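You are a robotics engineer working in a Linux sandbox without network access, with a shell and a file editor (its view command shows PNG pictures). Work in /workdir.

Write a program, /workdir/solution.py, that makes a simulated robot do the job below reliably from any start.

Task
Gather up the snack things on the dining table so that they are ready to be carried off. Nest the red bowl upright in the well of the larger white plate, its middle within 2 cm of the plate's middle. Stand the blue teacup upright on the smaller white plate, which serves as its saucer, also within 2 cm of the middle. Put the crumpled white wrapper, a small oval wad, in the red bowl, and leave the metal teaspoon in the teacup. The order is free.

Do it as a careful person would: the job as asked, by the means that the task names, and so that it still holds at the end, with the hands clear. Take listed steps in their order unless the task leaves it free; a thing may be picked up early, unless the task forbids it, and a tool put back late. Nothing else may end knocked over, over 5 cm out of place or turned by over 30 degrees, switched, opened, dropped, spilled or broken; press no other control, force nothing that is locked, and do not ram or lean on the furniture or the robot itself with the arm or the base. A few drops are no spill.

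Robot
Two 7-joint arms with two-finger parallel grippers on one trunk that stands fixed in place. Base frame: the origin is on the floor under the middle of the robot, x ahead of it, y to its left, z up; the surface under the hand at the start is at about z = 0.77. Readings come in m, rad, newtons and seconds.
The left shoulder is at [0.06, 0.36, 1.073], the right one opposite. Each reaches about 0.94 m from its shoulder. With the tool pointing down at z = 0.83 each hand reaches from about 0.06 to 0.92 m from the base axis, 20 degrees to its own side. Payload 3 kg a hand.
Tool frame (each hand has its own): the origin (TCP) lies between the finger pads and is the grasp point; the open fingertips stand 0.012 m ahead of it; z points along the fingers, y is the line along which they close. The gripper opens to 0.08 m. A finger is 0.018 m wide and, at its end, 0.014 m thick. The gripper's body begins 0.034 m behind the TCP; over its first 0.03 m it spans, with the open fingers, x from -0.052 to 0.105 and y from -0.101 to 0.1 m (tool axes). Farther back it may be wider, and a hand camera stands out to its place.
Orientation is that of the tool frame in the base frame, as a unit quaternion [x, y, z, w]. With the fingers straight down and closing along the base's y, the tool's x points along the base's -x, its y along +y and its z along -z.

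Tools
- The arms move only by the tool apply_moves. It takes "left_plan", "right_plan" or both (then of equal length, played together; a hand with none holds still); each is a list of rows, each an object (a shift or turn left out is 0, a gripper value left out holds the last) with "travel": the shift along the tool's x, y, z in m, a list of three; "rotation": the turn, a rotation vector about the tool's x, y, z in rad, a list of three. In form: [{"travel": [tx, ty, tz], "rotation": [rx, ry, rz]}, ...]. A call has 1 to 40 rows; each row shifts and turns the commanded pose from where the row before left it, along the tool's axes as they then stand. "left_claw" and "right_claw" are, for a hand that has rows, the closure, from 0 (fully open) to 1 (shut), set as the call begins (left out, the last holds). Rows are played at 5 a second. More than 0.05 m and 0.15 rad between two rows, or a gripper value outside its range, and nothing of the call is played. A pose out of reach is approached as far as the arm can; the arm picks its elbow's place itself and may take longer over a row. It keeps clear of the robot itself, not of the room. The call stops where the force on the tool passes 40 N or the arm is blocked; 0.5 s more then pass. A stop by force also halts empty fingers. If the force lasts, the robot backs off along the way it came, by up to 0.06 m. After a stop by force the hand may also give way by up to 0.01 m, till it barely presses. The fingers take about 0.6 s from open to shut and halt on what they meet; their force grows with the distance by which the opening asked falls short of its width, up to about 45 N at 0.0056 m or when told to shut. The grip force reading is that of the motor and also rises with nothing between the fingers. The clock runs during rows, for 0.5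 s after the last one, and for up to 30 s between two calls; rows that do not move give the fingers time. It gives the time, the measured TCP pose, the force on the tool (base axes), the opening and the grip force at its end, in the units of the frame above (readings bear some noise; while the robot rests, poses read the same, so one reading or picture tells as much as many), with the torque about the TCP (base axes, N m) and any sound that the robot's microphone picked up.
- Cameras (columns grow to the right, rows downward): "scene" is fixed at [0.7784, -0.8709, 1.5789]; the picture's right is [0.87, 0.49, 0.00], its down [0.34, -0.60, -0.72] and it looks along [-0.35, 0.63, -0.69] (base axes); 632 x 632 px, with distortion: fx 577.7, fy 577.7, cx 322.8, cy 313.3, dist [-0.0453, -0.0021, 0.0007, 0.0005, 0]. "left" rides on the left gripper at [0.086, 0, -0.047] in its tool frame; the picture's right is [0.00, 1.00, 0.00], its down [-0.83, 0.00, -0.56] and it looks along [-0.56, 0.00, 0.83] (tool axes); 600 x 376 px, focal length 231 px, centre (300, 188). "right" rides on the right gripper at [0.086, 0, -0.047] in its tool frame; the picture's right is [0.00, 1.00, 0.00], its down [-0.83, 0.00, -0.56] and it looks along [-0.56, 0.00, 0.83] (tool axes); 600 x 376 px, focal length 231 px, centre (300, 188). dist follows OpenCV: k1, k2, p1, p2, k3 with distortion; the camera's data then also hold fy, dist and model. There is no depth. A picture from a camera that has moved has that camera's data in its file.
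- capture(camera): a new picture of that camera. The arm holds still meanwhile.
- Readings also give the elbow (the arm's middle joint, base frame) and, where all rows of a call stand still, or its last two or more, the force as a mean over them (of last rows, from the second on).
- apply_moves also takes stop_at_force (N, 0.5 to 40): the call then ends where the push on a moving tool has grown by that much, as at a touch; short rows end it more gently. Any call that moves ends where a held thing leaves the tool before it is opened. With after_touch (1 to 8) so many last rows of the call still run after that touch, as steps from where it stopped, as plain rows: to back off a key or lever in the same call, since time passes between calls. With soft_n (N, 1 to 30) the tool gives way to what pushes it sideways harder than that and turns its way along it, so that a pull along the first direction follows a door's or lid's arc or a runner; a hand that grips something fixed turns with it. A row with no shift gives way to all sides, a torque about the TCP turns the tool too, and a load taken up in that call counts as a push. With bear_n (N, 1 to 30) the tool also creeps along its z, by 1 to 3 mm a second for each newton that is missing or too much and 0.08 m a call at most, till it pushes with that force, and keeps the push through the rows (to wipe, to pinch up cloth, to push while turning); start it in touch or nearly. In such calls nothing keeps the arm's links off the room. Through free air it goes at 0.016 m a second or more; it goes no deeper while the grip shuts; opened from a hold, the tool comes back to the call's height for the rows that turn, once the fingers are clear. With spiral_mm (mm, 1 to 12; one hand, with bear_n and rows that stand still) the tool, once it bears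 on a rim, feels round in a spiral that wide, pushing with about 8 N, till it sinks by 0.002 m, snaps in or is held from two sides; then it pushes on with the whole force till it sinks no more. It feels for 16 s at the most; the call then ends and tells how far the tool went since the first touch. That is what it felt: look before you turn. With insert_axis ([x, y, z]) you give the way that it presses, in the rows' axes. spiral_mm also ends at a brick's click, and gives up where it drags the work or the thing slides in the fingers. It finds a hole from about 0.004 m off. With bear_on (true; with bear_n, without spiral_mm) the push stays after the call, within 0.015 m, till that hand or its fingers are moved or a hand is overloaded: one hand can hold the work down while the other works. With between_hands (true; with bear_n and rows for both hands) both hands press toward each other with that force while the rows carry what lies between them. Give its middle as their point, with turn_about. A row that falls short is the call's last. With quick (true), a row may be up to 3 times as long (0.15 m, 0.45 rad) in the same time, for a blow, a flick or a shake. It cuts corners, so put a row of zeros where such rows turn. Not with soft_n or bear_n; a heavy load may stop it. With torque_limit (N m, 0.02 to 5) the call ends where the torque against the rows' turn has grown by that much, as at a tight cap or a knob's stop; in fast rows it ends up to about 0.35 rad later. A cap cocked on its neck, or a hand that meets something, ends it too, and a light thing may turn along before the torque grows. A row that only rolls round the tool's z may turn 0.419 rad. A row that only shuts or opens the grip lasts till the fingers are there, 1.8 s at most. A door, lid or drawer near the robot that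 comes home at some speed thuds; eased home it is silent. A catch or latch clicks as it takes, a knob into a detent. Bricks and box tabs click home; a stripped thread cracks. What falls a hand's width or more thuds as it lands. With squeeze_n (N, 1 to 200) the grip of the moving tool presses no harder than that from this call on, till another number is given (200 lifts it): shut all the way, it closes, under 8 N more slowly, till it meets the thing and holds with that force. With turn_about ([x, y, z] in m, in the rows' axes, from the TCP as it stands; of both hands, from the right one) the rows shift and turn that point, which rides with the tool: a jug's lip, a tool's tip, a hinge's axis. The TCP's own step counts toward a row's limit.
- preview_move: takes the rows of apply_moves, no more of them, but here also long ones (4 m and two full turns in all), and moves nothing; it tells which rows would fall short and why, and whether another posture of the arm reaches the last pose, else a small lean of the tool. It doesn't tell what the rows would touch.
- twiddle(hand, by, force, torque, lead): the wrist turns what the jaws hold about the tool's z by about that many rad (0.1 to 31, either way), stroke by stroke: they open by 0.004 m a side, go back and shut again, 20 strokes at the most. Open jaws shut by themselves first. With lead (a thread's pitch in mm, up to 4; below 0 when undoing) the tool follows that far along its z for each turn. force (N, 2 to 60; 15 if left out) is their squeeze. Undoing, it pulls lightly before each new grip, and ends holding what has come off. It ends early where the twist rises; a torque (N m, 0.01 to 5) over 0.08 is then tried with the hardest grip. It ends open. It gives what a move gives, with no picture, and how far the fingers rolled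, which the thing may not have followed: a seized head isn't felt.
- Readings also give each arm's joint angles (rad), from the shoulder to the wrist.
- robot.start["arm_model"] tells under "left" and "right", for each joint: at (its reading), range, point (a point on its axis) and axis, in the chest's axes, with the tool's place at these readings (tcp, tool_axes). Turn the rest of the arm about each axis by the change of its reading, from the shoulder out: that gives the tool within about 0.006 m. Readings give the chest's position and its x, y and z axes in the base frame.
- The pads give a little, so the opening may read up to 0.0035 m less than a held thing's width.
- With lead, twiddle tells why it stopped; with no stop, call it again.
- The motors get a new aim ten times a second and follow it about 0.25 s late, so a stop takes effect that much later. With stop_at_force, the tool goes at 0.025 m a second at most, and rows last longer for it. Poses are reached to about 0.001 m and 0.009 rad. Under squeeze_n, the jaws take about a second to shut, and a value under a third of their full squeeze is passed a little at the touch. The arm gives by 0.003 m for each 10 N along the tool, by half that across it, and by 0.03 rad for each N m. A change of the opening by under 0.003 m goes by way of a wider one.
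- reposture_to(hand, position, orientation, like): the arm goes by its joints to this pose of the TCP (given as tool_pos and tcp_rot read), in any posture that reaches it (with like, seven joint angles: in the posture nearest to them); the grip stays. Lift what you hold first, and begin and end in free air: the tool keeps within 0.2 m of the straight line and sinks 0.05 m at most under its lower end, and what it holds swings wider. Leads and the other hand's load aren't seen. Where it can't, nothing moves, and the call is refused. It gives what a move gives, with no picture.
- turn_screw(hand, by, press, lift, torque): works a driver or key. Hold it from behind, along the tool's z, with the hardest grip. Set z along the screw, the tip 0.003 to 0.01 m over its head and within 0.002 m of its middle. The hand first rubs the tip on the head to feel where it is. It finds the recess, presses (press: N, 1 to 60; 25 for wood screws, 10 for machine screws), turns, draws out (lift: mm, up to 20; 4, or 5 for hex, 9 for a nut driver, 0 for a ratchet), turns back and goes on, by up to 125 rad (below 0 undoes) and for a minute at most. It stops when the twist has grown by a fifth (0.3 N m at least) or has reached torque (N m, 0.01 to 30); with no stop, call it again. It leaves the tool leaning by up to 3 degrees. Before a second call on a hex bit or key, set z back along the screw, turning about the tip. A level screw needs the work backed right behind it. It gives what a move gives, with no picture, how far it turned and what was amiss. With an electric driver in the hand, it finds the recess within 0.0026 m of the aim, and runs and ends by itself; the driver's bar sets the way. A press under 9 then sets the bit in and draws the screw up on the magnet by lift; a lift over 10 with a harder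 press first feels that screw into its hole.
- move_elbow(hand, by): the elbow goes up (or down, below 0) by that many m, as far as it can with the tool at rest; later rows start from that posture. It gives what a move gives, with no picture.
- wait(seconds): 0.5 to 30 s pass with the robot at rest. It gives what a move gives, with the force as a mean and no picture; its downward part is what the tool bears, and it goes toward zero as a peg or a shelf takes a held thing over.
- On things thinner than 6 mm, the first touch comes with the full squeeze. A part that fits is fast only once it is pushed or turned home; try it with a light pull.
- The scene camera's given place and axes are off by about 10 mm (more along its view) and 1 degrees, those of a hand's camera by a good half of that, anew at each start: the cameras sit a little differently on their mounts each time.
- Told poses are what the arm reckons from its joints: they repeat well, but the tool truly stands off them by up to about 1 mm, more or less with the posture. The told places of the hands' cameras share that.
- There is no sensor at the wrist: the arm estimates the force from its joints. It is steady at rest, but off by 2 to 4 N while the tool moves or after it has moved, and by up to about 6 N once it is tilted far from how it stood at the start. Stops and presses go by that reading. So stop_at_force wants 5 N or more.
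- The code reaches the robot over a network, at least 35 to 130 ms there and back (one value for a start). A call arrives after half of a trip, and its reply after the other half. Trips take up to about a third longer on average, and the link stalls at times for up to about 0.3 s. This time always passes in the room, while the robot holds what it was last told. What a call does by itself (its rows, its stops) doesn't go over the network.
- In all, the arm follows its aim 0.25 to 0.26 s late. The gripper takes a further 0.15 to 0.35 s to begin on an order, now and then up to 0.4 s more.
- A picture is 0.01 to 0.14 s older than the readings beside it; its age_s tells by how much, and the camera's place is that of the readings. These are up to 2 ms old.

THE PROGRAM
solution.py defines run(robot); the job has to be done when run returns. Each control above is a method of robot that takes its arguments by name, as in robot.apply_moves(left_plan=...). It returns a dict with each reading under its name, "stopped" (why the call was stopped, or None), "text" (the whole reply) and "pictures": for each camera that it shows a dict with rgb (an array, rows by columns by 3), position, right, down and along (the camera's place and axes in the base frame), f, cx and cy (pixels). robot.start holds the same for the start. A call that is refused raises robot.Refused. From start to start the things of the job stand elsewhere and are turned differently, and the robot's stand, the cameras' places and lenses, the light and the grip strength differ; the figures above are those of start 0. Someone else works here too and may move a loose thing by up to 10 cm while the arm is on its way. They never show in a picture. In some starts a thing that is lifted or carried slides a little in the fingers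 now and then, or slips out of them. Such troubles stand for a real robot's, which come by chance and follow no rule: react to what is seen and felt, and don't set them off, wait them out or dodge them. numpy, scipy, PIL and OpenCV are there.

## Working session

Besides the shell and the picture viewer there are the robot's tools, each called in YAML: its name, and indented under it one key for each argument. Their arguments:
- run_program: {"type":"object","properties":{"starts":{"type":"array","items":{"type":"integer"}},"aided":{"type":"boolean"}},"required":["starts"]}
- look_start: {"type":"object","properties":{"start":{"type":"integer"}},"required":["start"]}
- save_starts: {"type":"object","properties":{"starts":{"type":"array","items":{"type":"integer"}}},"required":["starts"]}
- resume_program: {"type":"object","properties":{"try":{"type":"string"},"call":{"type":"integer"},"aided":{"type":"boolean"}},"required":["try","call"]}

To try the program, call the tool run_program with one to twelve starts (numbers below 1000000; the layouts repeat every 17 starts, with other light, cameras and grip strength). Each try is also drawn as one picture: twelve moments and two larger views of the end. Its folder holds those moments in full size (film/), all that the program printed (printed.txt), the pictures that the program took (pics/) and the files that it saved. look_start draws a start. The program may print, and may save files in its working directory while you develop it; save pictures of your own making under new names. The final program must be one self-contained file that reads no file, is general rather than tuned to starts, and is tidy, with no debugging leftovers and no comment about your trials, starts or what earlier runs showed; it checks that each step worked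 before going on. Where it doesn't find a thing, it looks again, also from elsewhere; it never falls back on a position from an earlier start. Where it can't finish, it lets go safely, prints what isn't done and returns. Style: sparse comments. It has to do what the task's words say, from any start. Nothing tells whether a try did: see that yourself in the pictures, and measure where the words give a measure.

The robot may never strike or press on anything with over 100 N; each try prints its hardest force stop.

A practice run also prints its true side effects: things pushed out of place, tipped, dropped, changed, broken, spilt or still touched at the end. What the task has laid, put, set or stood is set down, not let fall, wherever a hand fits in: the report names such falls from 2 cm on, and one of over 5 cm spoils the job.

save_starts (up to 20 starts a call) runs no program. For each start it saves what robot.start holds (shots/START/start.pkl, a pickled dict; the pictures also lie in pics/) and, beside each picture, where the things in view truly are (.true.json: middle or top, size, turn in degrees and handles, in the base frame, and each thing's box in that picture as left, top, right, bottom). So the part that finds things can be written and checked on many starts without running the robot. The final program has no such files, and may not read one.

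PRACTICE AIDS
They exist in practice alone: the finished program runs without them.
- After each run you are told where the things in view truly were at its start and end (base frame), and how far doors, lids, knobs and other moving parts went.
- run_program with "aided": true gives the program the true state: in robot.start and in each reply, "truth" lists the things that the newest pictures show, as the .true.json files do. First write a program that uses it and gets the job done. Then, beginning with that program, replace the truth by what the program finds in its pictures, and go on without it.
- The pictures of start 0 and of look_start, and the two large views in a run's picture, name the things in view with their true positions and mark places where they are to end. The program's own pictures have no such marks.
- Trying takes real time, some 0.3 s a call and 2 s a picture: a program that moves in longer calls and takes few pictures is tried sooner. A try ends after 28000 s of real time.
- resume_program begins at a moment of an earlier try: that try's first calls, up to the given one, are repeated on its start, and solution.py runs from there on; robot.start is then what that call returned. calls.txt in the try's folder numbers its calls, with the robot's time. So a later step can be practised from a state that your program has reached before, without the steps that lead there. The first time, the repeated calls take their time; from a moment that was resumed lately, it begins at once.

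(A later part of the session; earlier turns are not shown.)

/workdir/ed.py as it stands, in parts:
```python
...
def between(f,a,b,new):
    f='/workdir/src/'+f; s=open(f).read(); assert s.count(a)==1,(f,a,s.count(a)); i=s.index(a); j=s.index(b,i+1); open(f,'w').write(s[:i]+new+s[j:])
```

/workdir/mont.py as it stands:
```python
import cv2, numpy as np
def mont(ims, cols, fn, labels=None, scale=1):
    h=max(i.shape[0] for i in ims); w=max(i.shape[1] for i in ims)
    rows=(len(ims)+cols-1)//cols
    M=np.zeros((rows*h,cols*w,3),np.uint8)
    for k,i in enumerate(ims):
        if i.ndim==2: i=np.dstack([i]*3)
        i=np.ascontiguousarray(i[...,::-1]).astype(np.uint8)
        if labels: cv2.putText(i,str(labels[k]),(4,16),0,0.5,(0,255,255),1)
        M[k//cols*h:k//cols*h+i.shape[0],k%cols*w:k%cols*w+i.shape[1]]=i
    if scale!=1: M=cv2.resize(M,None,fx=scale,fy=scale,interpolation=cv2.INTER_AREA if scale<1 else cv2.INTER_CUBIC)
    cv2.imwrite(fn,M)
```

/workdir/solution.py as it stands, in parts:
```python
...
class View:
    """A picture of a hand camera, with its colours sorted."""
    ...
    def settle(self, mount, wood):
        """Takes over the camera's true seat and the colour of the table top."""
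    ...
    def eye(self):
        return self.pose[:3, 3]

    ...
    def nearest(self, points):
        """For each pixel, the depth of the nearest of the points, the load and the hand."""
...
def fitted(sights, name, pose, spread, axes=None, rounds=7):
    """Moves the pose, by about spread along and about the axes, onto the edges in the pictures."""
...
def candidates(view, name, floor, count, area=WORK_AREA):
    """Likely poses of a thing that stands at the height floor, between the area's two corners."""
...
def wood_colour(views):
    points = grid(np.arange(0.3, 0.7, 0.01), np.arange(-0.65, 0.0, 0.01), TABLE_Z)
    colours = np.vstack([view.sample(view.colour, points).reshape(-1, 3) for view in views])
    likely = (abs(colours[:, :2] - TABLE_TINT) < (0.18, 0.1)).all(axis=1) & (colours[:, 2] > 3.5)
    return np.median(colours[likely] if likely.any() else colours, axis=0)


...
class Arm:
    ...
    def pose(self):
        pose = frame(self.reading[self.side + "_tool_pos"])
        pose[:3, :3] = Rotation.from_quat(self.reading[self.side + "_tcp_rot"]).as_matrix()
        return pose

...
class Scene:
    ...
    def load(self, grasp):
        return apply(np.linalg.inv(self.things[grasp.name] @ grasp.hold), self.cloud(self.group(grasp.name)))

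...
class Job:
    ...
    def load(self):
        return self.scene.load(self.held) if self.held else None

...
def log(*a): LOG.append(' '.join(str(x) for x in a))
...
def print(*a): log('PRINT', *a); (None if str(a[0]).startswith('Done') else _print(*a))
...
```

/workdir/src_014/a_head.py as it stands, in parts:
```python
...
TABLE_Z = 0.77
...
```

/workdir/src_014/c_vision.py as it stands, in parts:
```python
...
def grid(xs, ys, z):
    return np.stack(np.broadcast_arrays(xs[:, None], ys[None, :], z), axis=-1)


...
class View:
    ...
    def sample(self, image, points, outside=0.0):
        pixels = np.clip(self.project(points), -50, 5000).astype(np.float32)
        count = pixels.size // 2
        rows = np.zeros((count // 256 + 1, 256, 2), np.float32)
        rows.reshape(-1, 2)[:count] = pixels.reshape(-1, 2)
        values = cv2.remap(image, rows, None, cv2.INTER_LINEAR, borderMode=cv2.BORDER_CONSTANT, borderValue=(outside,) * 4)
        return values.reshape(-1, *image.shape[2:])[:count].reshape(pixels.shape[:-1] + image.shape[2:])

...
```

run_program:
  starts: [19,20,23,24,29,30,31,33]
  aided: true

```text
start 19: the program ran to its end; ended at 695 s after 463 calls; force stops 0; side effects: none; picture: runs/016_start19/film.png
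truly, at the start (base frame, m): stoneware bowl middle [0.71, 0.0, 0.801], turned 0.0 degrees; dinner plate middle [0.436, -0.084, 0.782], turned 169.0 degrees; teacup middle [0.401, -0.421, 0.801], turned 90.0 degrees; dessert plate middle [0.56, -0.54, 0.78], turned 0.0 degrees; crumpled wrapper middle [0.605, -0.361, 0.785], turned 51.0 degrees; teaspoon middle [0.393, -0.303, 0.777], turned -164.0 degrees; glasses case middle [0.35, -0.812, 0.839], turned 19.0 degrees
truly, at the end (base frame, m): stoneware bowl middle [0.437, -0.081, 0.806], turned 3.0 degrees; dinner plate middle [0.436, -0.084, 0.782], turned 169.0 degrees; teacup middle [0.558, -0.534, 0.806], turned 81.0 degrees; dessert plate middle [0.56, -0.54, 0.78], turned 0.0 degrees; crumpled wrapper middle [0.439, -0.082, 0.81], turned 64.0 degrees; teaspoon middle [0.585, -0.539, 0.831], turned -166.0 degrees
wrapper: a move was stopped in row 6 (right hand): the held thing left the tool
DROP wrapper 0.116
wrapper: dropped on purpose
wrapper: a move was stopped in row 18 (right hand): the held thing left the tool
wrapper: the wrapper is not where it was
wrapper: a move was stopped in row 3 (right hand): the held thing left the tool
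wrapper: a move was stopped in row 3 (right hand): the held thing left the tool
DROP spoon 0.096
spoon: dropped on purpose

start 20: the program ran to its end; ended at 813 s after 512 calls; force stops 0; side effects: none; picture: runs/016_start20/film.png
truly, at the start (base frame, m): stoneware bowl middle [0.71, 0.0, 0.801], turned 0.0 degrees; dinner plate middle [0.45, 0.008, 0.782], turned 90.0 degrees; teacup middle [0.352, -0.371, 0.801], turned 90.0 degrees; dessert plate middle [0.56, -0.54, 0.78], turned 0.0 degrees; crumpled wrapper middle [0.639, -0.277, 0.785], turned -140.0 degrees; teaspoon middle [0.441, -0.27, 0.777], turned 172.0 degrees; glasses case middle [0.35, -0.812, 0.839], turned 19.0 degrees; card file box middle [0.759, -0.419, 0.812], turned 12.0 degrees
truly, at the end (base frame, m): stoneware bowl middle [0.446, 0.009, 0.806], turned -5.0 degrees; dinner plate middle [0.45, 0.008, 0.782], turned 90.0 degrees; teacup middle [0.558, -0.532, 0.806], turned 105.0 degrees; dessert plate middle [0.56, -0.54, 0.78], turned 0.0 degrees; crumpled wrapper middle [0.445, 0.008, 0.81], turned -52.0 degrees; teaspoon middle [0.59, -0.555, 0.829], turned 159.0 degrees
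wrapper: a move was stopped in row 4 (right hand): the held thing left the tool
wrapper: a move was stopped in row 2 (right hand): the held thing left the tool
wrapper: a move was stopped in row 4 (right hand): the held thing left the tool
DROP wrapper 0.09
wrapper: dropped on purpose
wrapper: a move was stopped in row 3 (right hand): the held thing left the tool
wrapper: a move was stopped in row 4 (right hand): the held thing left the tool
wrapper: a move was stopped in row 4 (right hand): the held thing left the tool
DROP spoon 0.106
spoon: dropped on purpose

start 23: the program ran to its end; ended at 316 s after 210 calls; force stops 0; side effects: none; picture: runs/016_start23/film.png
truly, at the start (base frame, m): stoneware bowl middle [0.66, -0.05, 0.801], turned 0.0 degrees; dinner plate middle [0.362, -0.074, 0.782], turned -179.0 degrees; teacup middle [0.34, -0.488, 0.801], turned 90.0 degrees; dessert plate middle [0.51, -0.59, 0.78], turned 0.0 degrees; crumpled wrapper middle [0.568, -0.206, 0.785], turned -64.0 degrees; teaspoon middle [0.529, -0.311, 0.777], turned -166.0 degrees; card file box middle [0.709, -0.469, 0.812], turned 12.0 degrees; glasses case middle [0.3, -0.862, 0.839], turned 19.0 degrees; padded mailer middle [0.763, -0.359, 0.871], turned 25.0 degrees
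truly, at the end (base frame, m): stoneware bowl middle [0.362, -0.073, 0.806], turned 2.0 degrees; dinner plate middle [0.362, -0.074, 0.782], turned -179.0 degrees; teacup middle [0.523, -0.604, 0.806], turned 76.0 degrees; dessert plate middle [0.516, -0.614, 0.78], turned 3.0 degrees; crumpled wrapper middle [0.361, -0.076, 0.81], turned -7.0 degrees; teaspoon middle [0.532, -0.646, 0.831], turned 125.0 degrees; padded mailer middle [0.763, -0.359, 0.871], turned 25.0 degrees; card file box middle [0.709, -0.469, 0.812], turned 12.0 degrees
DROP wrapper 0.138
wrapper: dropped on purpose
DROP spoon 0.101
spoon: dropped on purpose
spoon: the spoon met something on its way down

start 24: the program ran to its end; ended at 303 s after 220 calls; force stops 0; side effects: none; picture: runs/016_start24/film.png
truly, at the start (base frame, m): stoneware bowl middle [0.71, -0.05, 0.801], turned 0.0 degrees; dinner plate middle [0.465, -0.091, 0.782], turned -78.0 degrees; teacup middle [0.39, -0.488, 0.801], turned 90.0 degrees; dessert plate middle [0.56, -0.59, 0.78], turned 0.0 degrees; crumpled wrapper middle [0.6, -0.299, 0.785], turned -16.0 degrees; teaspoon middle [0.398, -0.298, 0.777], turned -167.0 degrees; card file box middle [0.759, -0.469, 0.812], turned 12.0 degrees; padded mailer middle [0.813, -0.359, 0.871], turned 25.0 degrees; glasses case middle [0.35, -0.862, 0.839], turned 19.0 degrees
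truly, at the end (base frame, m): stoneware bowl middle [0.463, -0.085, 0.806], turned 8.0 degrees; dinner plate middle [0.465, -0.091, 0.782], turned -78.0 degrees; teacup middle [0.555, -0.595, 0.806], turned 96.0 degrees; dessert plate middle [0.556, -0.596, 0.78], turned 3.0 degrees; crumpled wrapper middle [0.462, -0.085, 0.805], turned 8.0 degrees; teaspoon middle [0.587, -0.607, 0.829], turned 179.0 degrees
DROP wrapper 0.136
wrapper: dropped on purpose
wrapper: the wrapper is not where it was
DROP spoon 0.087
spoon: dropped on purpose
spoon: the spoon is not where it was
spoon: the spoon is not where it was
spoon: the cup is not where it was

start 29: the program ran to its end; ended at 78 s after 62 calls; force stops 0; side effects: none; picture: runs/016_start29/film.png
truly, at the start (base frame, m): stoneware bowl middle [0.71, 0.0, 0.801], turned 0.0 degrees; dinner plate middle [0.48, -0.07, 0.782], turned 0.0 degrees; teacup middle [0.39, -0.438, 0.801], turned 90.0 degrees; dessert plate middle [0.56, -0.54, 0.78], turned 0.0 degrees; crumpled wrapper middle [0.574, -0.349, 0.785], turned 0.0 degrees; teaspoon middle [0.443, -0.257, 0.777], turned -19.0 degrees; card file box middle [0.759, -0.419, 0.812], turned 12.0 degrees; padded mailer middle [0.813, -0.309, 0.871], turned 25.0 degrees; holiday card box middle [0.814, -0.202, 0.814], turned 12.0 degrees
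truly, at the end (base frame, m): stoneware bowl middle [0.71, 0.0, 0.801], turned 0.0 degrees; dinner plate middle [0.48, -0.07, 0.782], turned 0.0 degrees; teacup middle [0.39, -0.438, 0.801], turned 90.0 degrees; dessert plate middle [0.56, -0.54, 0.78], turned 0.0 degrees; crumpled wrapper middle [0.574, -0.349, 0.785], turned 0.0 degrees; teaspoon middle [0.443, -0.257, 0.777], turned -19.0 degrees
Stopped: Setback('the plates were not seen well enough to measure by')
NOT done: cup on the saucer
NOT done: bowl on the plate
NOT done: wrapper in the bowl
NOT done: spoon in the cup

start 30: the program ran to its end; ended at 649 s after 376 calls; force stops 0; side effects: crumpled wrapper was let fall 3 cm into its place; picture: runs/016_start30/film.png
truly, at the start (base frame, m): stoneware bowl middle [0.71, 0.0, 0.801], turned 0.0 degrees; dinner plate middle [0.457, -0.023, 0.782], turned 23.0 degrees; teacup middle [0.363, -0.433, 0.801], turned 90.0 degrees; dessert plate middle [0.56, -0.54, 0.78], turned 0.0 degrees; crumpled wrapper middle [0.56, -0.274, 0.785], turned -171.0 degrees; teaspoon middle [0.4, -0.248, 0.777], turned 14.0 degrees; holiday card box middle [0.814, -0.202, 0.814], turned 12.0 degrees; padded mailer middle [0.813, -0.309, 0.871], turned 25.0 degrees; glasses case middle [0.35, -0.812, 0.839], turned 19.0 degrees; stapled statement middle [0.974, 0.066, 0.777], turned 89.0 degrees; stapled statement middle [0.986, 0.073, 0.783], turned 101.0 degrees; small envelope middle [0.997, 0.037, 0.786], turned 10.0 degrees; catalog middle [0.989, 0.068, 0.78], turned 71.0 degrees
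truly, at the end (base frame, m): stoneware bowl middle [0.46, -0.02, 0.806], turned 14.0 degrees; dinner plate middle [0.457, -0.023, 0.782], turned 23.0 degrees; teacup middle [0.57, -0.541, 0.806], turned 68.0 degrees; dessert plate middle [0.564, -0.549, 0.78], turned 3.0 degrees; crumpled wrapper middle [0.453, -0.029, 0.811], turned -166.0 degrees; teaspoon middle [0.531, -0.561, 0.832], turned 32.0 degrees
DROP wrapper 0.065
wrapper: dropped on purpose
wrapper: the fingers did not close on the wrapper
wrapper: the wrapper is not where it was
wrapper: a move was stopped in row 4 (right hand): the held thing left the tool
wrapper: the fingers did not close on the wrapper
wrapper: a move was stopped in row 8 (right hand): the held thing left the tool
DROP spoon 0.107
spoon: dropped on purpose

start 31: the program ran to its end; ended at 645 s after 395 calls; force stops 0; side effects: none; picture: runs/016_start31/film.png
truly, at the start (base frame, m): stoneware bowl middle [0.66, 0.0, 0.801], turned 0.0 degrees; dinner plate middle [0.43, -0.07, 0.782], turned 0.0 degrees; teacup middle [0.34, -0.438, 0.801], turned 90.0 degrees; dessert plate middle [0.51, -0.54, 0.78], turned 0.0 degrees; crumpled wrapper middle [0.403, -0.315, 0.785], turned -153.0 degrees; teaspoon middle [0.334, -0.23, 0.777], turned 1.0 degrees; padded mailer middle [0.763, -0.309, 0.871], turned 25.0 degrees; holiday card box middle [0.764, -0.202, 0.814], turned 12.0 degrees; card file box middle [0.709, -0.419, 0.812], turned 12.0 degrees
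truly, at the end (base frame, m): stoneware bowl middle [0.437, -0.071, 0.806], turned -15.0 degrees; dinner plate middle [0.43, -0.07, 0.782], turned 0.0 degrees; teacup middle [0.516, -0.534, 0.806], turned 59.0 degrees; dessert plate middle [0.51, -0.54, 0.78], turned 0.0 degrees; crumpled wrapper middle [0.453, -0.072, 0.809], turned -154.0 degrees; teaspoon middle [0.487, -0.523, 0.829], turned -40.0 degrees; padded mailer middle [0.763, -0.309, 0.871], turned 25.0 degrees; card file box middle [0.709, -0.419, 0.812], turned 12.0 degrees
DROP wrapper 0.066
wrapper: dropped on purpose
wrapper: the wrapper is nowhere to be seen
DROP spoon 0.103
spoon: dropped on purpose

start 33: the program ran to its end; ended at 455 s after 299 calls; force stops 0; side effects: blue box was pushed out of place; picture: runs/016_start33/film.png
truly, at the start (base frame, m): stoneware bowl middle [0.71, 0.0, 0.801], turned 0.0 degrees; dinner plate middle [0.48, -0.07, 0.782], turned 0.0 degrees; teacup middle [0.408, -0.435, 0.801], turned 90.0 degrees; dessert plate middle [0.56, -0.54, 0.78], turned 0.0 degrees; crumpled wrapper middle [0.56, -0.344, 0.785], turned 54.0 degrees; teaspoon middle [0.403, -0.284, 0.777], turned -101.0 degrees
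truly, at the end (base frame, m): stoneware bowl middle [0.482, -0.069, 0.806], turned 2.0 degrees; dinner plate middle [0.48, -0.07, 0.782], turned 0.0 degrees; teacup middle [0.557, -0.532, 0.806], turned 89.0 degrees; dessert plate middle [0.56, -0.54, 0.78], turned 0.0 degrees; crumpled wrapper middle [0.489, -0.076, 0.809], turned -65.0 degrees; teaspoon middle [0.582, -0.526, 0.829], turned -145.0 degrees
DROP wrapper 0.082
wrapper: dropped on purpose
wrapper: the fingers did not close on the wrapper
wrapper: the bowl is not where it was
wrapper: the bowl is not where it was
DROP spoon 0.057
spoon: dropped on purpose
```

```bash
cd /workdir; cat lib2.py; cat runs/016_start29/log.txt | cut -c1-150 | head -50; python3 - <<'E'
import cv2,glob,numpy as np
fs=sorted(glob.glob('runs/016_start29/pics/*right.png'))[1:7]
ims=[cv2.imread(f) for f in fs]
cv2.imwrite('v.png',np.vstack([np.hstack(ims[i:i+2]) for i in (0,2,4)]))
E
```

```text
import solution as S, numpy as np, pickle, cv2, glob, time
from mont import mont
np.set_printoptions(precision=2,suppress=True,linewidth=200)
def views(run,upto=10**6):
    st,L=pickle.load(open(f'runs/{run}/log.pkl','rb')); vs=[]; truth={}
    for n,(k,kw,r) in enumerate(L[:upto],1):
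        if k=='apply_moves': last=r
        for t in r.get('truth',[]):
            if t['name'] in S.NAMES: truth[S.NAMES[t['name']]]=t
        if k=='capture':
            a=S.Arm(type('R',(),{'start':last}),'right'); v=S.View(r['pictures']['right'],a.pose,a.opening)
            v.n,v.truth,v.hand,v.rgb,v.holds=n,dict(truth),a.pose,r['pictures']['right']['rgb'],a.holds; vs.append(v)
    try: w,m,t=pickle.load(open(f'runs/{run}/cal.pkl','rb'))
    except FileNotFoundError:
        w=S.wood_colour(vs[:6]); m,t=S.calibrate(vs[:6],w); pickle.dump((w,m,t),open(f'runs/{run}/cal.pkl','wb'))
    for v in vs: v.settle(m,w)
    return vs,w,m,t
def crop(v,c,r,size=200,img=None,P=None):
    q=v.project(np.array(c,float)); rr=r*v.focal[0]/v.depth(np.array(c,float)); k=size/2/rr
    A=np.array([[k,0,size/2-k*q[0]],[0,k,size/2-k*q[1]]])
    im=cv2.warpAffine(v.rgb if img is None else np.dstack([255*img.clip(0,1)]*3).astype(np.uint8),A,(size,size),flags=cv2.INTER_CUBIC)
    for p in ([] if P is None else v.project(P)): cv2.circle(im,tuple(np.round(A@[*p,1]).astype(int).tolist()),1,(255,255,0),-1)
    return im
1 3.0 l 12  [0.5302, 0.3352, 1.2] w 0.0801 0.0 F [2.3, -1.9, 2.2]    [0.051, 0.3758, 1.3988]
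3 6.1 r 12  [0.5295, -0.5169, 1.1049] w 0.0801 0.2 F [-0.1, 1.1, -1.4]    
4 capture
6 9.1 r 11  [0.3671, -0.4205, 1.0983] w 0.0801 0.0 F [-1.1, 0.7, 0.5]    
7 capture
9 12.1 r 10  [0.5524, -0.0989, 1.0872] w 0.0801 0.1 F [-0.9, -0.5, -1.1]    
10 capture
12 15.8 r 15  [0.5134, -0.2291, 1.0552] w 0.0801 0.0 F [-2.1, 1.0, -0.9]    
13 capture
15 19.2 r 13  [0.5394, -0.2807, 1.0854] w 0.0801 0.0 F [-1.2, 1.1, 0.8]    
16 capture
18 21.6 r 8  [0.6118, -0.5138, 1.0578] w 0.0801 0.1 F [0.0, 1.8, 0.6]    
19 capture
21 25.1 r 10  [0.4188, -0.1994, 1.0449] w 0.0801 0.1 F [-1.0, 0.5, 1.1]    
22 capture
24 28.5 r 9  [0.6086, -0.0717, 1.0447] w 0.0801 0.0 F [-0.6, 0.7, -1.2]    
25 capture
27 32.9 r 13  [0.4773, -0.5715, 1.0459] w 0.0801 0.1 F [-0.9, 0.2, -0.7]    
28 capture
30 36.3 r 9  [0.3324, -0.3532, 1.0602] w 0.0801 0.1 F [-1.1, 0.3, -1.0]    
31 capture
33 39.4 r 7  [0.5306, -0.517, 1.1054] w 0.0801 0.0 F [-0.6, 0.5, -0.4]    
34 capture
36 43.1 r 11  [0.3664, -0.42, 1.1003] w 0.0801 0.1 F [-0.5, 1.6, 0.4]    
37 capture
39 47.0 r 10  [0.5521, -0.0986, 1.0854] w 0.0801 0.1 F [-0.5, 1.2, -0.4]    
40 capture
42 51.7 r 15  [0.5141, -0.2286, 1.0557] w 0.0801 0.1 F [0.1, 1.1, -0.7]    
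43 capture
45 55.9 r 13  [0.5384, -0.2805, 1.0845] w 0.0801 0.1 F [-0.9, 1.5, -0.8]    
46 capture
48 59.2 r 8  [0.6122, -0.5147, 1.0582] w 0.0801 0.1 F [-2.4, 0.4, -1.7]    
49 capture
51 63.3 r 10  [0.4195, -0.1995, 1.0454] w 0.0801 0.1 F [-0.8, 1.1, -0.1]    
52 capture
54 66.8 r 9  [0.6088, -0.0709, 1.0455] w 0.0801 0.1 F [-1.4, -0.2, -0.3]    
55 capture
57 71.4 r 13  [0.4777, -0.5722, 1.0448] w 0.0801 0.2 F [0.6, 0.4, -0.4]    
58 capture
60 74.8 r 9  [0.3335, -0.3523, 1.0605] w 0.0801 0.1 F [-0.8, 1.1, -0.4]    
61 capture
Traceback (most recent call last):
  File "solution.py", line 1485, in work
    try: _work(self)
         ~~~~~^^^^^^
  File "solution.py", line 1405, in work
    self.survey()
    ~~~~~~~~~~~^^
  File "solution.py", line 1465, in new
    t = time.process_time(); r = old(self, *a, **k); after(self, r, time.process_time() - t, *a, **k); return r
```

View /workdir/v.png

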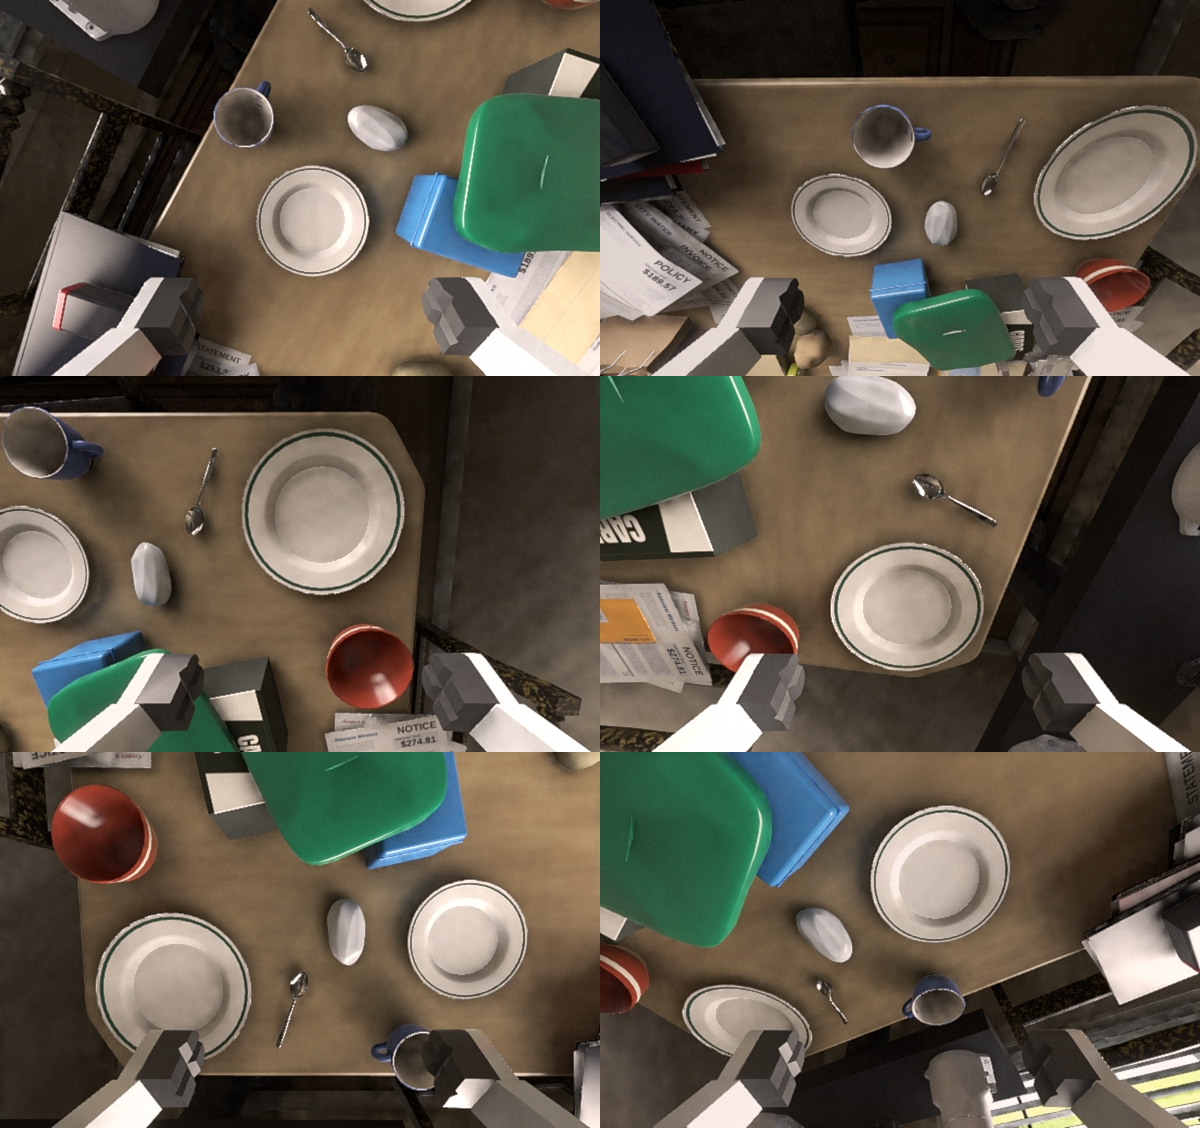

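```bash
cd /workdir; cat > c3.py <<'E'
import solution as S, numpy as np, pickle, sys, cv2
np.set_printoptions(precision=3,suppress=True,linewidth=200)
def raw(run,upto=10**6):
    st,L=pickle.load(open(f'runs/{run}/log.pkl','rb')); vs=[]
    for n,(k,kw,r) in enumerate(L[:upto],1):
        if k=='apply_moves': last=r
        if k=='capture':
            a=S.Arm(type('R',(),{'start':last}),'right'); v=S.View(r['pictures']['right'],a.pose,a.opening); v.rgb=r['pictures']['right']['rgb']; vs.append(v)
    return vs
if __name__=='__main__':
    vs=raw(sys.argv[1])[:6]; w=S.wood_colour(vs); print(w)
    for v in vs:
        v.settle(np.eye(4),w); sight=v,v.nearest(S.NOTHING)
        for name in S.RING:
            f=[S.fitted([sight],name,p,[0.005,0.005,0.006,0,0,0]) for p in S.candidates(v,name,0.77,2)]
            print(name,[(round(s.score,2),round(s.shown,2),s.pose[:3,3].round(3).tolist()) for s in f])
    v=vs[2]; print(v.colour[100:170,290:350].reshape(-1,3).mean(0)-w+[*S.TABLE_TINT,0])
    cv2.imwrite('v.png',np.hstack([255*vs[2].maps[k] for k in ('pale','bare')]))
E
python3 c3.py 016_start29
```

```text
[0.205 0.006 4.773]
plate []
saucer [(np.float64(0.04), np.float64(1.0), [0.576, -0.278, 0.764])]
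plate [(np.float64(0.04), np.float64(0.82), [0.655, -0.868, 0.76])]
saucer [(np.float64(0.05), np.float64(1.0), [0.753, -0.407, 0.774]), (np.float64(0.04), np.float64(1.0), [0.645, -0.892, 0.773])]
plate [(np.float64(0.05), np.float64(0.82), [0.637, 0.305, 0.771])]
saucer [(np.float64(0.02), np.float64(0.81), [0.694, 0.293, 0.768]), (np.float64(0.04), np.float64(1.0), [0.57, -0.288, 0.765])]
plate []
saucer [(np.float64(0.03), np.float64(0.96), [0.576, -0.294, 0.763])]
plate []
saucer [(np.float64(0.04), np.float64(1.0), [0.577, -0.288, 0.773])]
plate []
saucer [(np.float64(0.03), np.float64(1.0), [0.578, -0.29, 0.761]), (np.float64(0.03), np.float64(1.0), [0.579, -0.42, 0.765])]
[0.264 0.046 0.298][ WARN:0@1.206] global loadsave.cpp:1063 imwrite_ Unsupported depth image for selected encoder is fallbacked to CV_8U.
```

```bash
cd /workdir; cat > c4.py <<'E'
from c3 import *
import glob
for d in sorted(glob.glob('runs/01[01246]_*')):
    try: vs=raw(d[5:],20)[:6]
    except Exception as e: continue
    st,L=pickle.load(open(d+'/log.pkl','rb'))
    pts=S.grid(np.arange(0.3,0.7,0.01),np.arange(-0.65,0,0.01),0.77)
    col=np.vstack([v.sample(v.colour,pts).reshape(-1,3) for v in vs]); col=col[col[:,2]>3.5]
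    h,xe,ye=np.histogram2d(col[:,0],col[:,1],bins=(np.arange(-0.5,1.0,0.02),np.arange(-0.3,0.3,0.02)))
    h=cv2.GaussianBlur(h,(0,0),1); i,j=np.unravel_index(h.argmax(),h.shape)
    print(d[5:],S.wood_colour(vs),'mode',round(xe[i]+.01,2),round(ye[j]+.01,2),'share',round(np.mean((abs(col[:,0]-xe[i]-.01)<0.07)&(abs(col[:,1]-ye[j]-.01)<0.04)),2))
E
python3 c4.py
```

```text
010_start2 [0.371 0.096 4.635] mode 0.37 0.09 share 0.56
010_start3 [0.292 0.059 4.62 ] mode 0.29 0.07 share 0.66
010_start4 [0.4   0.084 4.791] mode 0.41 0.09 share 0.54
010_start6 [0.314 0.049 4.826] mode 0.33 0.05 share 0.53
011_start12 [0.319 0.05  4.685] mode 0.33 0.05 share 0.53
011_start13 [0.313 0.077 4.655] mode 0.33 0.09 share 0.58
011_start14 [0.276 0.075 4.986] mode 0.29 0.07 share 0.53
011_start16 [0.265 0.081 4.647] mode 0.27 0.09 share 0.52
011_start2 [0.372 0.097 4.633] mode 0.37 0.09 share 0.56
011_start3 [0.292 0.06  4.624] mode 0.29 0.07 share 0.66
011_start6 [0.314 0.049 4.826] mode 0.33 0.05 share 0.53
011_start7 [0.216 0.051 4.47 ] mode 0.21 0.05 share 0.5
012_start17 [0.312 0.076 4.609] mode 0.31 0.07 share 0.52
012_start18 [0.334 0.051 4.729] mode 0.35 0.05 share 0.52
012_start21 [0.344 0.083 4.713] mode 0.35 0.09 share 0.54
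012_start22 [0.203 0.064 4.626] mode 0.21 0.07 share 0.6
012_start25 [0.307 0.072 4.72 ] mode 0.31 0.07 share 0.58
012_start26 [0.375 0.071 4.762] mode 0.39 0.07 share 0.54
012_start27 [0.378 0.092 4.586] mode 0.39 0.09 share 0.57
012_start28 [0.302 0.079 4.77 ] mode 0.31 0.09 share 0.58
014_start53 [0.245 0.108 4.759] mode 0.25 0.11 share 0.52
014_start54 [0.26  0.073 4.458] mode 0.27 0.07 share 0.6
014_start57 [0.375 0.066 4.654] mode 0.39 0.07 share 0.59
014_start58 [0.243 0.082 4.691] mode 0.25 0.09 share 0.54
014_start63 [0.253 0.075 4.708] mode 0.27 0.07 share 0.51
014_start64 [0.35  0.068 4.67 ] mode 0.35 0.07 share 0.6
014_start65 [0.297 0.076 4.569] mode 0.29 0.07 share 0.55
014_start66 [0.407 0.072 4.485] mode 0.43 0.07 share 0.59
014_start67 [0.36  0.059 4.556] mode 0.37 0.07 share 0.55
016_start19 [0.258 0.078 4.805] mode 0.27 0.09 share 0.51
016_start20 [0.404 0.053 4.607] mode 0.41 0.05 share 0.63
016_start23 [0.196 0.069 4.88 ] mode 0.21 0.07 share 0.48
016_start24 [0.213 0.066 4.886] mode 0.21 0.07 share 0.54
016_start29 [0.205 0.006 4.773] mode 0.49 0.05 share 0.54
016_start30 [0.338 0.054 4.696] mode 0.35 0.05 share 0.59
016_start31 [0.221 0.069 4.579] mode 0.23 0.07 share 0.55
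016_start33 [0.353 0.058 4.81 ] mode 0.37 0.07 share 0.52
```

```bash
cd /workdir; python3 - <<'E'
from ed import *
between('c_vision.py','def wood_colour(views):','def china_warmth','''def wood_colour(views):
    """The most common colour where the table is."""
    points = grid(np.arange(0.3, 0.7, 0.01), np.arange(-0.65, 0.0, 0.01), TABLE_Z)
    colours = np.vstack([view.sample(view.colour, points).reshape(-1, 3) for view in views])
    colours = colours[colours[:, 2] > np.percentile(colours[:, 2], 90) - 1.5]
    tints = cKDTree(colours[:, :2] / (0.1, 0.06))
    common = tints.data[::20][np.argmax(tints.query_ball_point(tints.data[::20], 0.7, return_length=True))]
    return np.median(colours[tints.query_ball_point(common, 1.8)], axis=0)


''')
E
./build.sh dev2.py; python3 c4.py | awk '{printf "%s %s %s %s | ", $1,$2,$3,$4} NR%3==0{print ""}'; ls shots | wc -l; ls shots | tr '\n' ' '; ls shots/15 shots/15/pics
```

```text
1502 ../solution.py
010_start2 [0.374 0.097 4.643] | 010_start3 [0.292 0.06 4.621] | 010_start4 [0.413 0.086 4.768] | 
010_start6 [0.315 0.049 4.827] | 011_start12 [0.32 0.05 4.688] | 011_start13 [0.314 0.077 4.659] | 
011_start14 [0.276 0.075 4.987] | 011_start16 [0.264 0.081 4.65 | 011_start2 [0.374 0.098 4.641] | 
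011_start3 [0.292 0.06 4.625] | 011_start6 [0.315 0.049 4.827] | 011_start7 [0.212 0.05 4.468] | 
012_start17 [0.313 0.077 4.61 | 012_start18 [0.337 0.052 4.732] | 012_start21 [0.345 0.083 4.717] | 
012_start22 [0.2 0.063 4.625] | 012_start25 [0.307 0.072 4.721] | 012_start26 [0.381 0.072 4.759] | 
012_start27 [0.385 0.094 4.562] | 012_start28 [0.303 0.08 4.775] | 014_start53 [0.244 0.108 4.76 | 
014_start54 [0.259 0.073 4.458] | 014_start57 [0.378 0.067 4.636] | 014_start58 [0.242 0.081 4.69 | 
014_start63 [0.253 0.074 4.717] | 014_start64 [0.352 0.069 4.672] | 014_start65 [0.297 0.076 4.57 | 
014_start66 [0.424 0.076 4.46 | 014_start67 [0.365 0.06 4.549] | 016_start19 [0.257 0.078 4.808] | 
016_start20 [0.411 0.055 4.592] | 016_start23 [0.189 0.067 4.889] | 016_start24 [0.21 0.066 4.889] | 
016_start29 [0.477 0.044 4.521] | 016_start30 [0.341 0.055 4.702] | 016_start31 [0.22 0.069 4.576] | 
016_start33 [0.358 0.059 4.814] | 17
0 1 10 11 12 13 14 15 16 2 3 4 5 6 7 8 9 shots/15:
pics
start.pkl

shots/15/pics:
000_left.json
000_left.png
000_left.true.json
000_right.json
000_right.png
000_right.true.json
000_scene.json
000_scene.png
000_scene.true.json
```

save_starts:
  starts: [1000,1001,1002,1003,1004,1005,1006,1007,1008,1009,1010,1011,1012,1013,1014,1015,1016,1017,1018,1019]

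```text
shots/1000: start.pkl, pics/000_scene.true.json, pics/000_right.true.json, pics/000_left.true.json
shots/1001: start.pkl, pics/000_scene.true.json, pics/000_right.true.json, pics/000_left.true.json
shots/1002: start.pkl, pics/000_scene.true.json, pics/000_right.true.json, pics/000_left.true.json
shots/1003: start.pkl, pics/000_scene.true.json, pics/000_right.true.json, pics/000_left.true.json
shots/1004: start.pkl, pics/000_scene.true.json, pics/000_right.true.json, pics/000_left.true.json
shots/1005: start.pkl, pics/000_scene.true.json, pics/000_right.true.json, pics/000_left.true.json
shots/1006: start.pkl, pics/000_scene.true.json, pics/000_right.true.json, pics/000_left.true.json
shots/1007: start.pkl, pics/000_scene.true.json, pics/000_right.true.json, pics/000_left.true.json
shots/1008: start.pkl, pics/000_scene.true.json, pics/000_right.true.json, pics/000_left.true.json
shots/1009: start.pkl, pics/000_scene.true.json, pics/000_right.true.json, pics/000_left.true.json
shots/1010: start.pkl, pics/000_scene.true.json, pics/000_right.true.json, pics/000_left.true.json
shots/1011: start.pkl, pics/000_scene.true.json, pics/000_right.true.json, pics/000_left.true.json
shots/1012: start.pkl, pics/000_scene.true.json, pics/000_right.true.json, pics/000_left.true.json
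shots/1013: start.pkl, pics/000_scene.true.json, pics/000_right.true.json, pics/000_left.true.json
shots/1014: start.pkl, pics/000_scene.true.json, pics/000_right.true.json, pics/000_left.true.json
shots/1015: start.pkl, pics/000_scene.true.json, pics/000_right.true.json, pics/000_left.true.json
shots/1016: start.pkl, pics/000_scene.true.json, pics/000_right.true.json, pics/000_left.true.json
shots/1017: start.pkl, pics/000_scene.true.json, pics/000_right.true.json, pics/000_left.true.json
shots/1018: start.pkl, pics/000_scene.true.json, pics/000_right.true.json, pics/000_left.true.json
shots/1019: start.pkl, pics/000_scene.true.json, pics/000_right.true.json, pics/000_left.true.json
```

save_starts:
  starts: [1020,1021,1022,1023,1024,1025,1026,1027,1028,1029,1030,1031,1032,1033,1034,1035,1036,1037,1038,1039]

```text
shots/1020: start.pkl, pics/000_scene.true.json, pics/000_right.true.json, pics/000_left.true.json
shots/1021: start.pkl, pics/000_scene.true.json, pics/000_right.true.json, pics/000_left.true.json
shots/1022: start.pkl, pics/000_scene.true.json, pics/000_right.true.json, pics/000_left.true.json
shots/1023: start.pkl, pics/000_scene.true.json, pics/000_right.true.json, pics/000_left.true.json
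shots/1024: start.pkl, pics/000_scene.true.json, pics/000_right.true.json, pics/000_left.true.json
shots/1025: start.pkl, pics/000_scene.true.json, pics/000_right.true.json, pics/000_left.true.json
shots/1026: start.pkl, pics/000_scene.true.json, pics/000_right.true.json, pics/000_left.true.json
shots/1027: start.pkl, pics/000_scene.true.json, pics/000_right.true.json, pics/000_left.true.json
shots/1028: start.pkl, pics/000_scene.true.json, pics/000_right.true.json, pics/000_left.true.json
shots/1029: start.pkl, pics/000_scene.true.json, pics/000_right.true.json, pics/000_left.true.json
shots/1030: start.pkl, pics/000_scene.true.json, pics/000_right.true.json, pics/000_left.true.json
shots/1031: start.pkl, pics/000_scene.true.json, pics/000_right.true.json, pics/000_left.true.json
shots/1032: start.pkl, pics/000_scene.true.json, pics/000_right.true.json, pics/000_left.true.json
shots/1033: start.pkl, pics/000_scene.true.json, pics/000_right.true.json, pics/000_left.true.json
shots/1034: start.pkl, pics/000_scene.true.json, pics/000_right.true.json, pics/000_left.true.json
shots/1035: start.pkl, pics/000_scene.true.json, pics/000_right.true.json, pics/000_left.true.json
shots/1036: start.pkl, pics/000_scene.true.json, pics/000_right.true.json, pics/000_left.true.json
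shots/1037: start.pkl, pics/000_scene.true.json, pics/000_right.true.json, pics/000_left.true.json
shots/1038: start.pkl, pics/000_scene.true.json, pics/000_right.true.json, pics/000_left.true.json
shots/1039: start.pkl, pics/000_scene.true.json, pics/000_right.true.json, pics/000_left.true.json
```

save_starts:
  starts: [1040,1041,1042,1043,1044,1045,1046,1047,1048,1049,1050,1051,1052,1053,1054,1055,1056,1057,1058,1059]

```text
shots/1040: start.pkl, pics/000_scene.true.json, pics/000_right.true.json, pics/000_left.true.json
shots/1041: start.pkl, pics/000_scene.true.json, pics/000_right.true.json, pics/000_left.true.json
shots/1042: start.pkl, pics/000_scene.true.json, pics/000_right.true.json, pics/000_left.true.json
shots/1043: start.pkl, pics/000_scene.true.json, pics/000_right.true.json, pics/000_left.true.json
shots/1044: start.pkl, pics/000_scene.true.json, pics/000_right.true.json, pics/000_left.true.json
shots/1045: start.pkl, pics/000_scene.true.json, pics/000_right.true.json, pics/000_left.true.json
shots/1046: start.pkl, pics/000_scene.true.json, pics/000_right.true.json, pics/000_left.true.json
shots/1047: start.pkl, pics/000_scene.true.json, pics/000_right.true.json, pics/000_left.true.json
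shots/1048: start.pkl, pics/000_scene.true.json, pics/000_right.true.json, pics/000_left.true.json
shots/1049: start.pkl, pics/000_scene.true.json, pics/000_right.true.json, pics/000_left.true.json
shots/1050: start.pkl, pics/000_scene.true.json, pics/000_right.true.json, pics/000_left.true.json
shots/1051: start.pkl, pics/000_scene.true.json, pics/000_right.true.json, pics/000_left.true.json
shots/1052: start.pkl, pics/000_scene.true.json, pics/000_right.true.json, pics/000_left.true.json
shots/1053: start.pkl, pics/000_scene.true.json, pics/000_right.true.json, pics/000_left.true.json
shots/1054: start.pkl, pics/000_scene.true.json, pics/000_right.true.json, pics/000_left.true.json
shots/1055: start.pkl, pics/000_scene.true.json, pics/000_right.true.json, pics/000_left.true.json
shots/1056: start.pkl, pics/000_scene.true.json, pics/000_right.true.json, pics/000_left.true.json
shots/1057: start.pkl, pics/000_scene.true.json, pics/000_right.true.json, pics/000_left.true.json
shots/1058: start.pkl, pics/000_scene.true.json, pics/000_right.true.json, pics/000_left.true.json
shots/1059: start.pkl, pics/000_scene.true.json, pics/000_right.true.json, pics/000_left.true.json
```

save_starts:
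  starts: [1060,1061,1062,1063,1064,1065,1066,1067,1068,1069,1070,1071,1072,1073,1074,1075,1076,1077,1078,1079]

```text
shots/1060: start.pkl, pics/000_scene.true.json, pics/000_right.true.json, pics/000_left.true.json
shots/1061: start.pkl, pics/000_scene.true.json, pics/000_right.true.json, pics/000_left.true.json
shots/1062: start.pkl, pics/000_scene.true.json, pics/000_right.true.json, pics/000_left.true.json
shots/1063: start.pkl, pics/000_scene.true.json, pics/000_right.true.json, pics/000_left.true.json
shots/1064: start.pkl, pics/000_scene.true.json, pics/000_right.true.json, pics/000_left.true.json
shots/1065: start.pkl, pics/000_scene.true.json, pics/000_right.true.json, pics/000_left.true.json
shots/1066: start.pkl, pics/000_scene.true.json, pics/000_right.true.json, pics/000_left.true.json
shots/1067: start.pkl, pics/000_scene.true.json, pics/000_right.true.json, pics/000_left.true.json
shots/1068: start.pkl, pics/000_scene.true.json, pics/000_right.true.json, pics/000_left.true.json
shots/1069: start.pkl, pics/000_scene.true.json, pics/000_right.true.json, pics/000_left.true.json
shots/1070: start.pkl, pics/000_scene.true.json, pics/000_right.true.json, pics/000_left.true.json
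shots/1071: start.pkl, pics/000_scene.true.json, pics/000_right.true.json, pics/000_left.true.json
shots/1072: start.pkl, pics/000_scene.true.json, pics/000_right.true.json, pics/000_left.true.json
shots/1073: start.pkl, pics/000_scene.true.json, pics/000_right.true.json, pics/000_left.true.json
shots/1074: start.pkl, pics/000_scene.true.json, pics/000_right.true.json, pics/000_left.true.json
shots/1075: start.pkl, pics/000_scene.true.json, pics/000_right.true.json, pics/000_left.true.json
shots/1076: start.pkl, pics/000_scene.true.json, pics/000_right.true.json, pics/000_left.true.json
shots/1077: start.pkl, pics/000_scene.true.json, pics/000_right.true.json, pics/000_left.true.json
shots/1078: start.pkl, pics/000_scene.true.json, pics/000_right.true.json, pics/000_left.true.json
shots/1079: start.pkl, pics/000_scene.true.json, pics/000_right.true.json, pics/000_left.true.json
```

```bash
cd /workdir; cat > c5.py <<'E'
import solution as S, numpy as np, pickle, cv2, glob
np.set_printoptions(precision=2,suppress=True,linewidth=200)
R=[]
for d in sorted(glob.glob('shots/1???')):
    st=pickle.load(open(d+'/start.pkl','rb')); a=S.Arm(type('R',(),{'start':st}),'right'); p=st['pictures']['right']
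    v=S.View(p,a.pose,a.opening); w=S.wood_colour([v]); v.settle(np.eye(4),w)
    g=p['rgb'].astype(np.float32).mean(2); bare=cv2.erode((v.maps['bare']>0.9).astype(np.uint8),np.ones((9,9),np.uint8))>0
    noise=np.std((g-cv2.GaussianBlur(g,(0,0),1.5))[bare])/g[bare].mean()
    sharp=np.percentile(abs(cv2.Laplacian(g,cv2.CV_32F)),99.5)/g[bare].mean()
    R.append([int(d[6:]),*w,noise*100,sharp,(p['rgb'].min(2)>=253).mean()*100,p['f'],'dist' in p,*st['left_tool_pos'],*st['right_tool_pos']])
R=np.array(R,float)
for i,n in enumerate('warm green light noise sharp sat f dist lx ly lz rx ry rz'.split(),1):
    o=np.argsort(R[:,i]); print(n,np.percentile(R[:,i],[0,10,50,90,100]),R[o[:3],0].astype(int),R[o[-3:],0].astype(int))
E
python3 c5.py
```

```text
warm [0.16 0.22 0.3  0.4  0.5 ] [1068 1005 1073] [1027 1077 1038]
green [0.04 0.05 0.07 0.09 0.1 ] [1068 1045 1007] [1041 1016 1050]
light [4.13 4.45 4.6  4.74 4.88] [1031 1014 1024] [1059 1054 1069]
noise [0.89 1.26 1.79 2.36 3.38] [1066 1048 1063] [1000 1018 1031]
sharp [0.36 0.65 1.3  2.78 4.01] [1048 1070 1060] [1042 1030 1031]
sat [0.   0.   0.53 5.46 7.1 ] [1006 1012 1015] [1058 1069 1034]
f [231. 231. 231. 231. 231.] [1000 1001 1002] [1077 1078 1079]
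dist [0. 0. 0. 0. 0.] [1000 1001 1002] [1077 1078 1079]
lx [0.33 0.41 0.48 0.6  0.64] [1009 1024 1026] [1079 1019 1008]
ly [-0.11 -0.05 -0.02  0.48  0.49] [1041 1078 1037] [1025 1035 1069]
lz [1.04 1.06 1.1  1.14 1.15] [1035 1041 1056] [1047 1059 1009]
rx [0.31 0.33 0.4  0.45 0.49] [1003 1029 1055] [1073 1068 1046]
ry [-0.57 -0.53 -0.46 -0.41 -0.35] [1071 1010 1041] [1037 1057 1047]
rz [1.05 1.06 1.1  1.14 1.15] [1001 1005 1066] [1028 1000 1025]
```

```bash
cd /workdir; cat wg.py; python3 wg.py 016; python3 wg.py 014
```

```text
import re,sys,glob
for f in sorted(sum([glob.glob(f'runs/{a}*/log.txt') for a in sys.argv[1:]],[])):
    L=open(f).read().split('\n'); out=None
    for i,l in enumerate(L):
        if 'eze_n=3.00' in l:
            if out: print(out)
            g=[x for x in L[:i] if 'GRASP wrapper' in x][-1]; fi=[x for x in L[:i] if 'FIND wrapper' in x and 'True' in x][-1]
            out=f.split('/')[1][1:].replace('_start','/')+' '+re.search(r'err.*tilt \d+',fi).group(0).replace('err ','e').replace(' yaw ',' y').replace(' tilt ',' t')+' z'+re.search(r'0\.(\d+)\] w',l).group(1)
        m=re.match(r'\d+ .* w 0\.0(\d+) ([\d.]+) F \S+ \S+ \S+ (rel\[.*\] tilt \d+)?',l)
        if out and m:
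            if 'eze_n=200' in l or ('claw' in l and 'eze' not in l): print(out); out=None; continue
            out+=' |%s %s %s'%(m.group(1)[:2],m.group(2),(m.group(3) or '').replace('rel','').replace(', ',',').replace(' tilt ','t'))
            if 'left the tool' in l: print(out+' LOST'); out=None
16/19 e0.8 y3 t0 z7849 |55 2.1  |49 6.2  |49 5.6 [-5,0,1]t1 |49 6.3 [-6,0,1]t1 |49 6.0 [-5,0,0]t1
16/19 e1.4 y5 t0 z7842 |55 1.9  |48 6.7  |46 0.1 [1,-2,19]t1 LOST
16/19 e0.7 y3 t0 z7841 |55 2.3  |49 6.2  |49 6.3 [1,1,-1]t4 |49 6.2 [2,0,0]t4
16/19 e7.6 y3 t19 z8012 |53 1.5  |46 6.0  |46 5.7 [-11,3,7]t25 |45 0.0 [-5,2,62]t0 LOST
16/19 e8.3 y24 t0 z7998 |52 2.2  |45 5.7  |47 0.0 [-10,-2,17]t1 LOST
16/19 e8.1 y2 t0 z798 |49 2.4  |43 7.3  |43 8.0 [-10,-1,6]t1 |41 0.0 [-16,20,49]t0 LOST
16/19 e7.8 y11 t0 z7888 |57 4.5  |50 7.6  |50 5.9 [-3,1,-2]t0 |50 5.9 [-2,2,-2]t0 |50 5.4 [-3,1,-2]t0 |50 5.7 [-2,1,-2]t9
16/20 e2.8 y-177 t0 z7858 |59 2.2  |52 4.8  |52 5.0 [-22,7,15]t10 LOST
16/20 e3.0 y-180 t0 z7859 |57 2.1  |51 5.1  |65 0.1 [-17,1,16]t0 LOST
16/20 e3.8 y-177 t0 z7853 |51 9.8  |46 8.3  |46 9.0 [-22,1,10]t1 |46 8.3 [-22,1,9]t1 |46 8.0 [-22,0,10]t1
16/20 e4.3 y-177 t0 z7827 |55 2.0  |5 5.5  |5 5.1 [-5,1,-2]t0 |5 5.0 [-4,1,-3]t0
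16/20 e11.5 y174 t18 z799 |54 2.0  |48 4.7  |62 0.1 [-7,7,9]t17 LOST
16/20 e11.7 y172 t16 z7999 |51 1.5  |46 9.4  |52 0.1 [-18,7,15]t15 LOST
16/20 e9.0 y177 t16 z7988 |53 2.3  |47 5.8  |60 0.1 [-12,5,12]t16 LOST
16/20 e8.6 y179 t16 z7979 |55 2.6  |49 4.6  |49 5.1 [-2,3,4]t17 |49 4.9 [-2,2,4]t30 |49 5.0 [-2,2,3]t30 |49 4.1 [-2,2,3]t26
16/23 e1.0 y-178 t0 z7837 |55 2.0  |49 5.5  |49 5.7 [2,0,-1]t0 |49 5.6 [2,1,-2]t0
16/23 e2.4 y-177 t0 z783 |55 2.5  |49 5.3  |49 5.9 [-2,0,-2]t0 |49 5.5 [-2,-1,-2]t1 |49 5.5 [-2,-1,-3]t1 |49 5.2 [-2,-1,-2]t1
16/24 e0.8 y-179 t0 z7841 |55 2.0  |48 6.0  |48 6.4 [0,0,-2]t0 |48 5.6 [1,1,-1]t0
16/24 e7.1 y6 t151 z7832 |56 2.0  |51 8.4  |49 5.7 [-3,0,1]t173 |49 5.7 [-3,0,0]t173 |49 5.7 [-2,0,0]t173 |49 6.0 [-3,0,0]t173
16/30 e3.8 y-177 t0 z7825 |56 1.4  |50 5.1  |5 5.1 [-3,-1,-3]t0 |5 4.9 [-4,-1,-3]t0
16/30 e7.9 y165 t151 z7988 |43 0.4  |29 9.2  LOST
16/30 e9.0 y-180 t158 z7995 |54 2.6  |47 1.4  LOST
16/30 e9.9 y168 t151 z8003 |30 8.4  |26 11.0 
16/30 e11.3 y168 t151 z7999 |42 2.4  |37 6.2  |37 3.6 [-7,-2,3]t127 |37 4.2 [-6,-2,4]t144 |35 0.1 [-4,-7,50]t118 LOST
16/31 e2.0 y-176 t0 z7828 |56 2.7  |50 4.9  |50 4.3 [-2,-1,-3]t0 |50 4.5 [-3,-1,-2]t0
16/31 e4.8 y175 t161 z8014 |5 2.3  |44 4.2  |44 4.8 [-4,-4,2]t145 |44 5.0 [-3,-3,1]t162 |44 4.8 [-3,-4,1]t160 |44 4.3 [-3,-4,1]t159
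16/33 e1.0 y1 t0 z7837 |55 4.1  |49 2.4  LOST
16/33 e1.6 y-5 t148 z7992 |53 2.4  |60 0.0  LOST
16/33 e2.5 y1 t161 z7987 |55 2.4  |49 0.7  LOSTTraceback (most recent call last):
  File "/workdir/wg.py", line 8, in <module>
    out=f.split('/')[1][1:].replace('_start','/')+' '+re.search(r'err.*tilt \d+',fi).group(0).replace('err ','e').replace(' yaw ',' y').replace(' tilt ',' t')+' z'+re.search(r'0\.(\d+)\] w',l).group(1)
                                                      ^^^^^^^^^^^^^^^^^^^^^^^^^^^^^^^^^^^^
AttributeError: 'NoneType' object has no attribute 'group'
```

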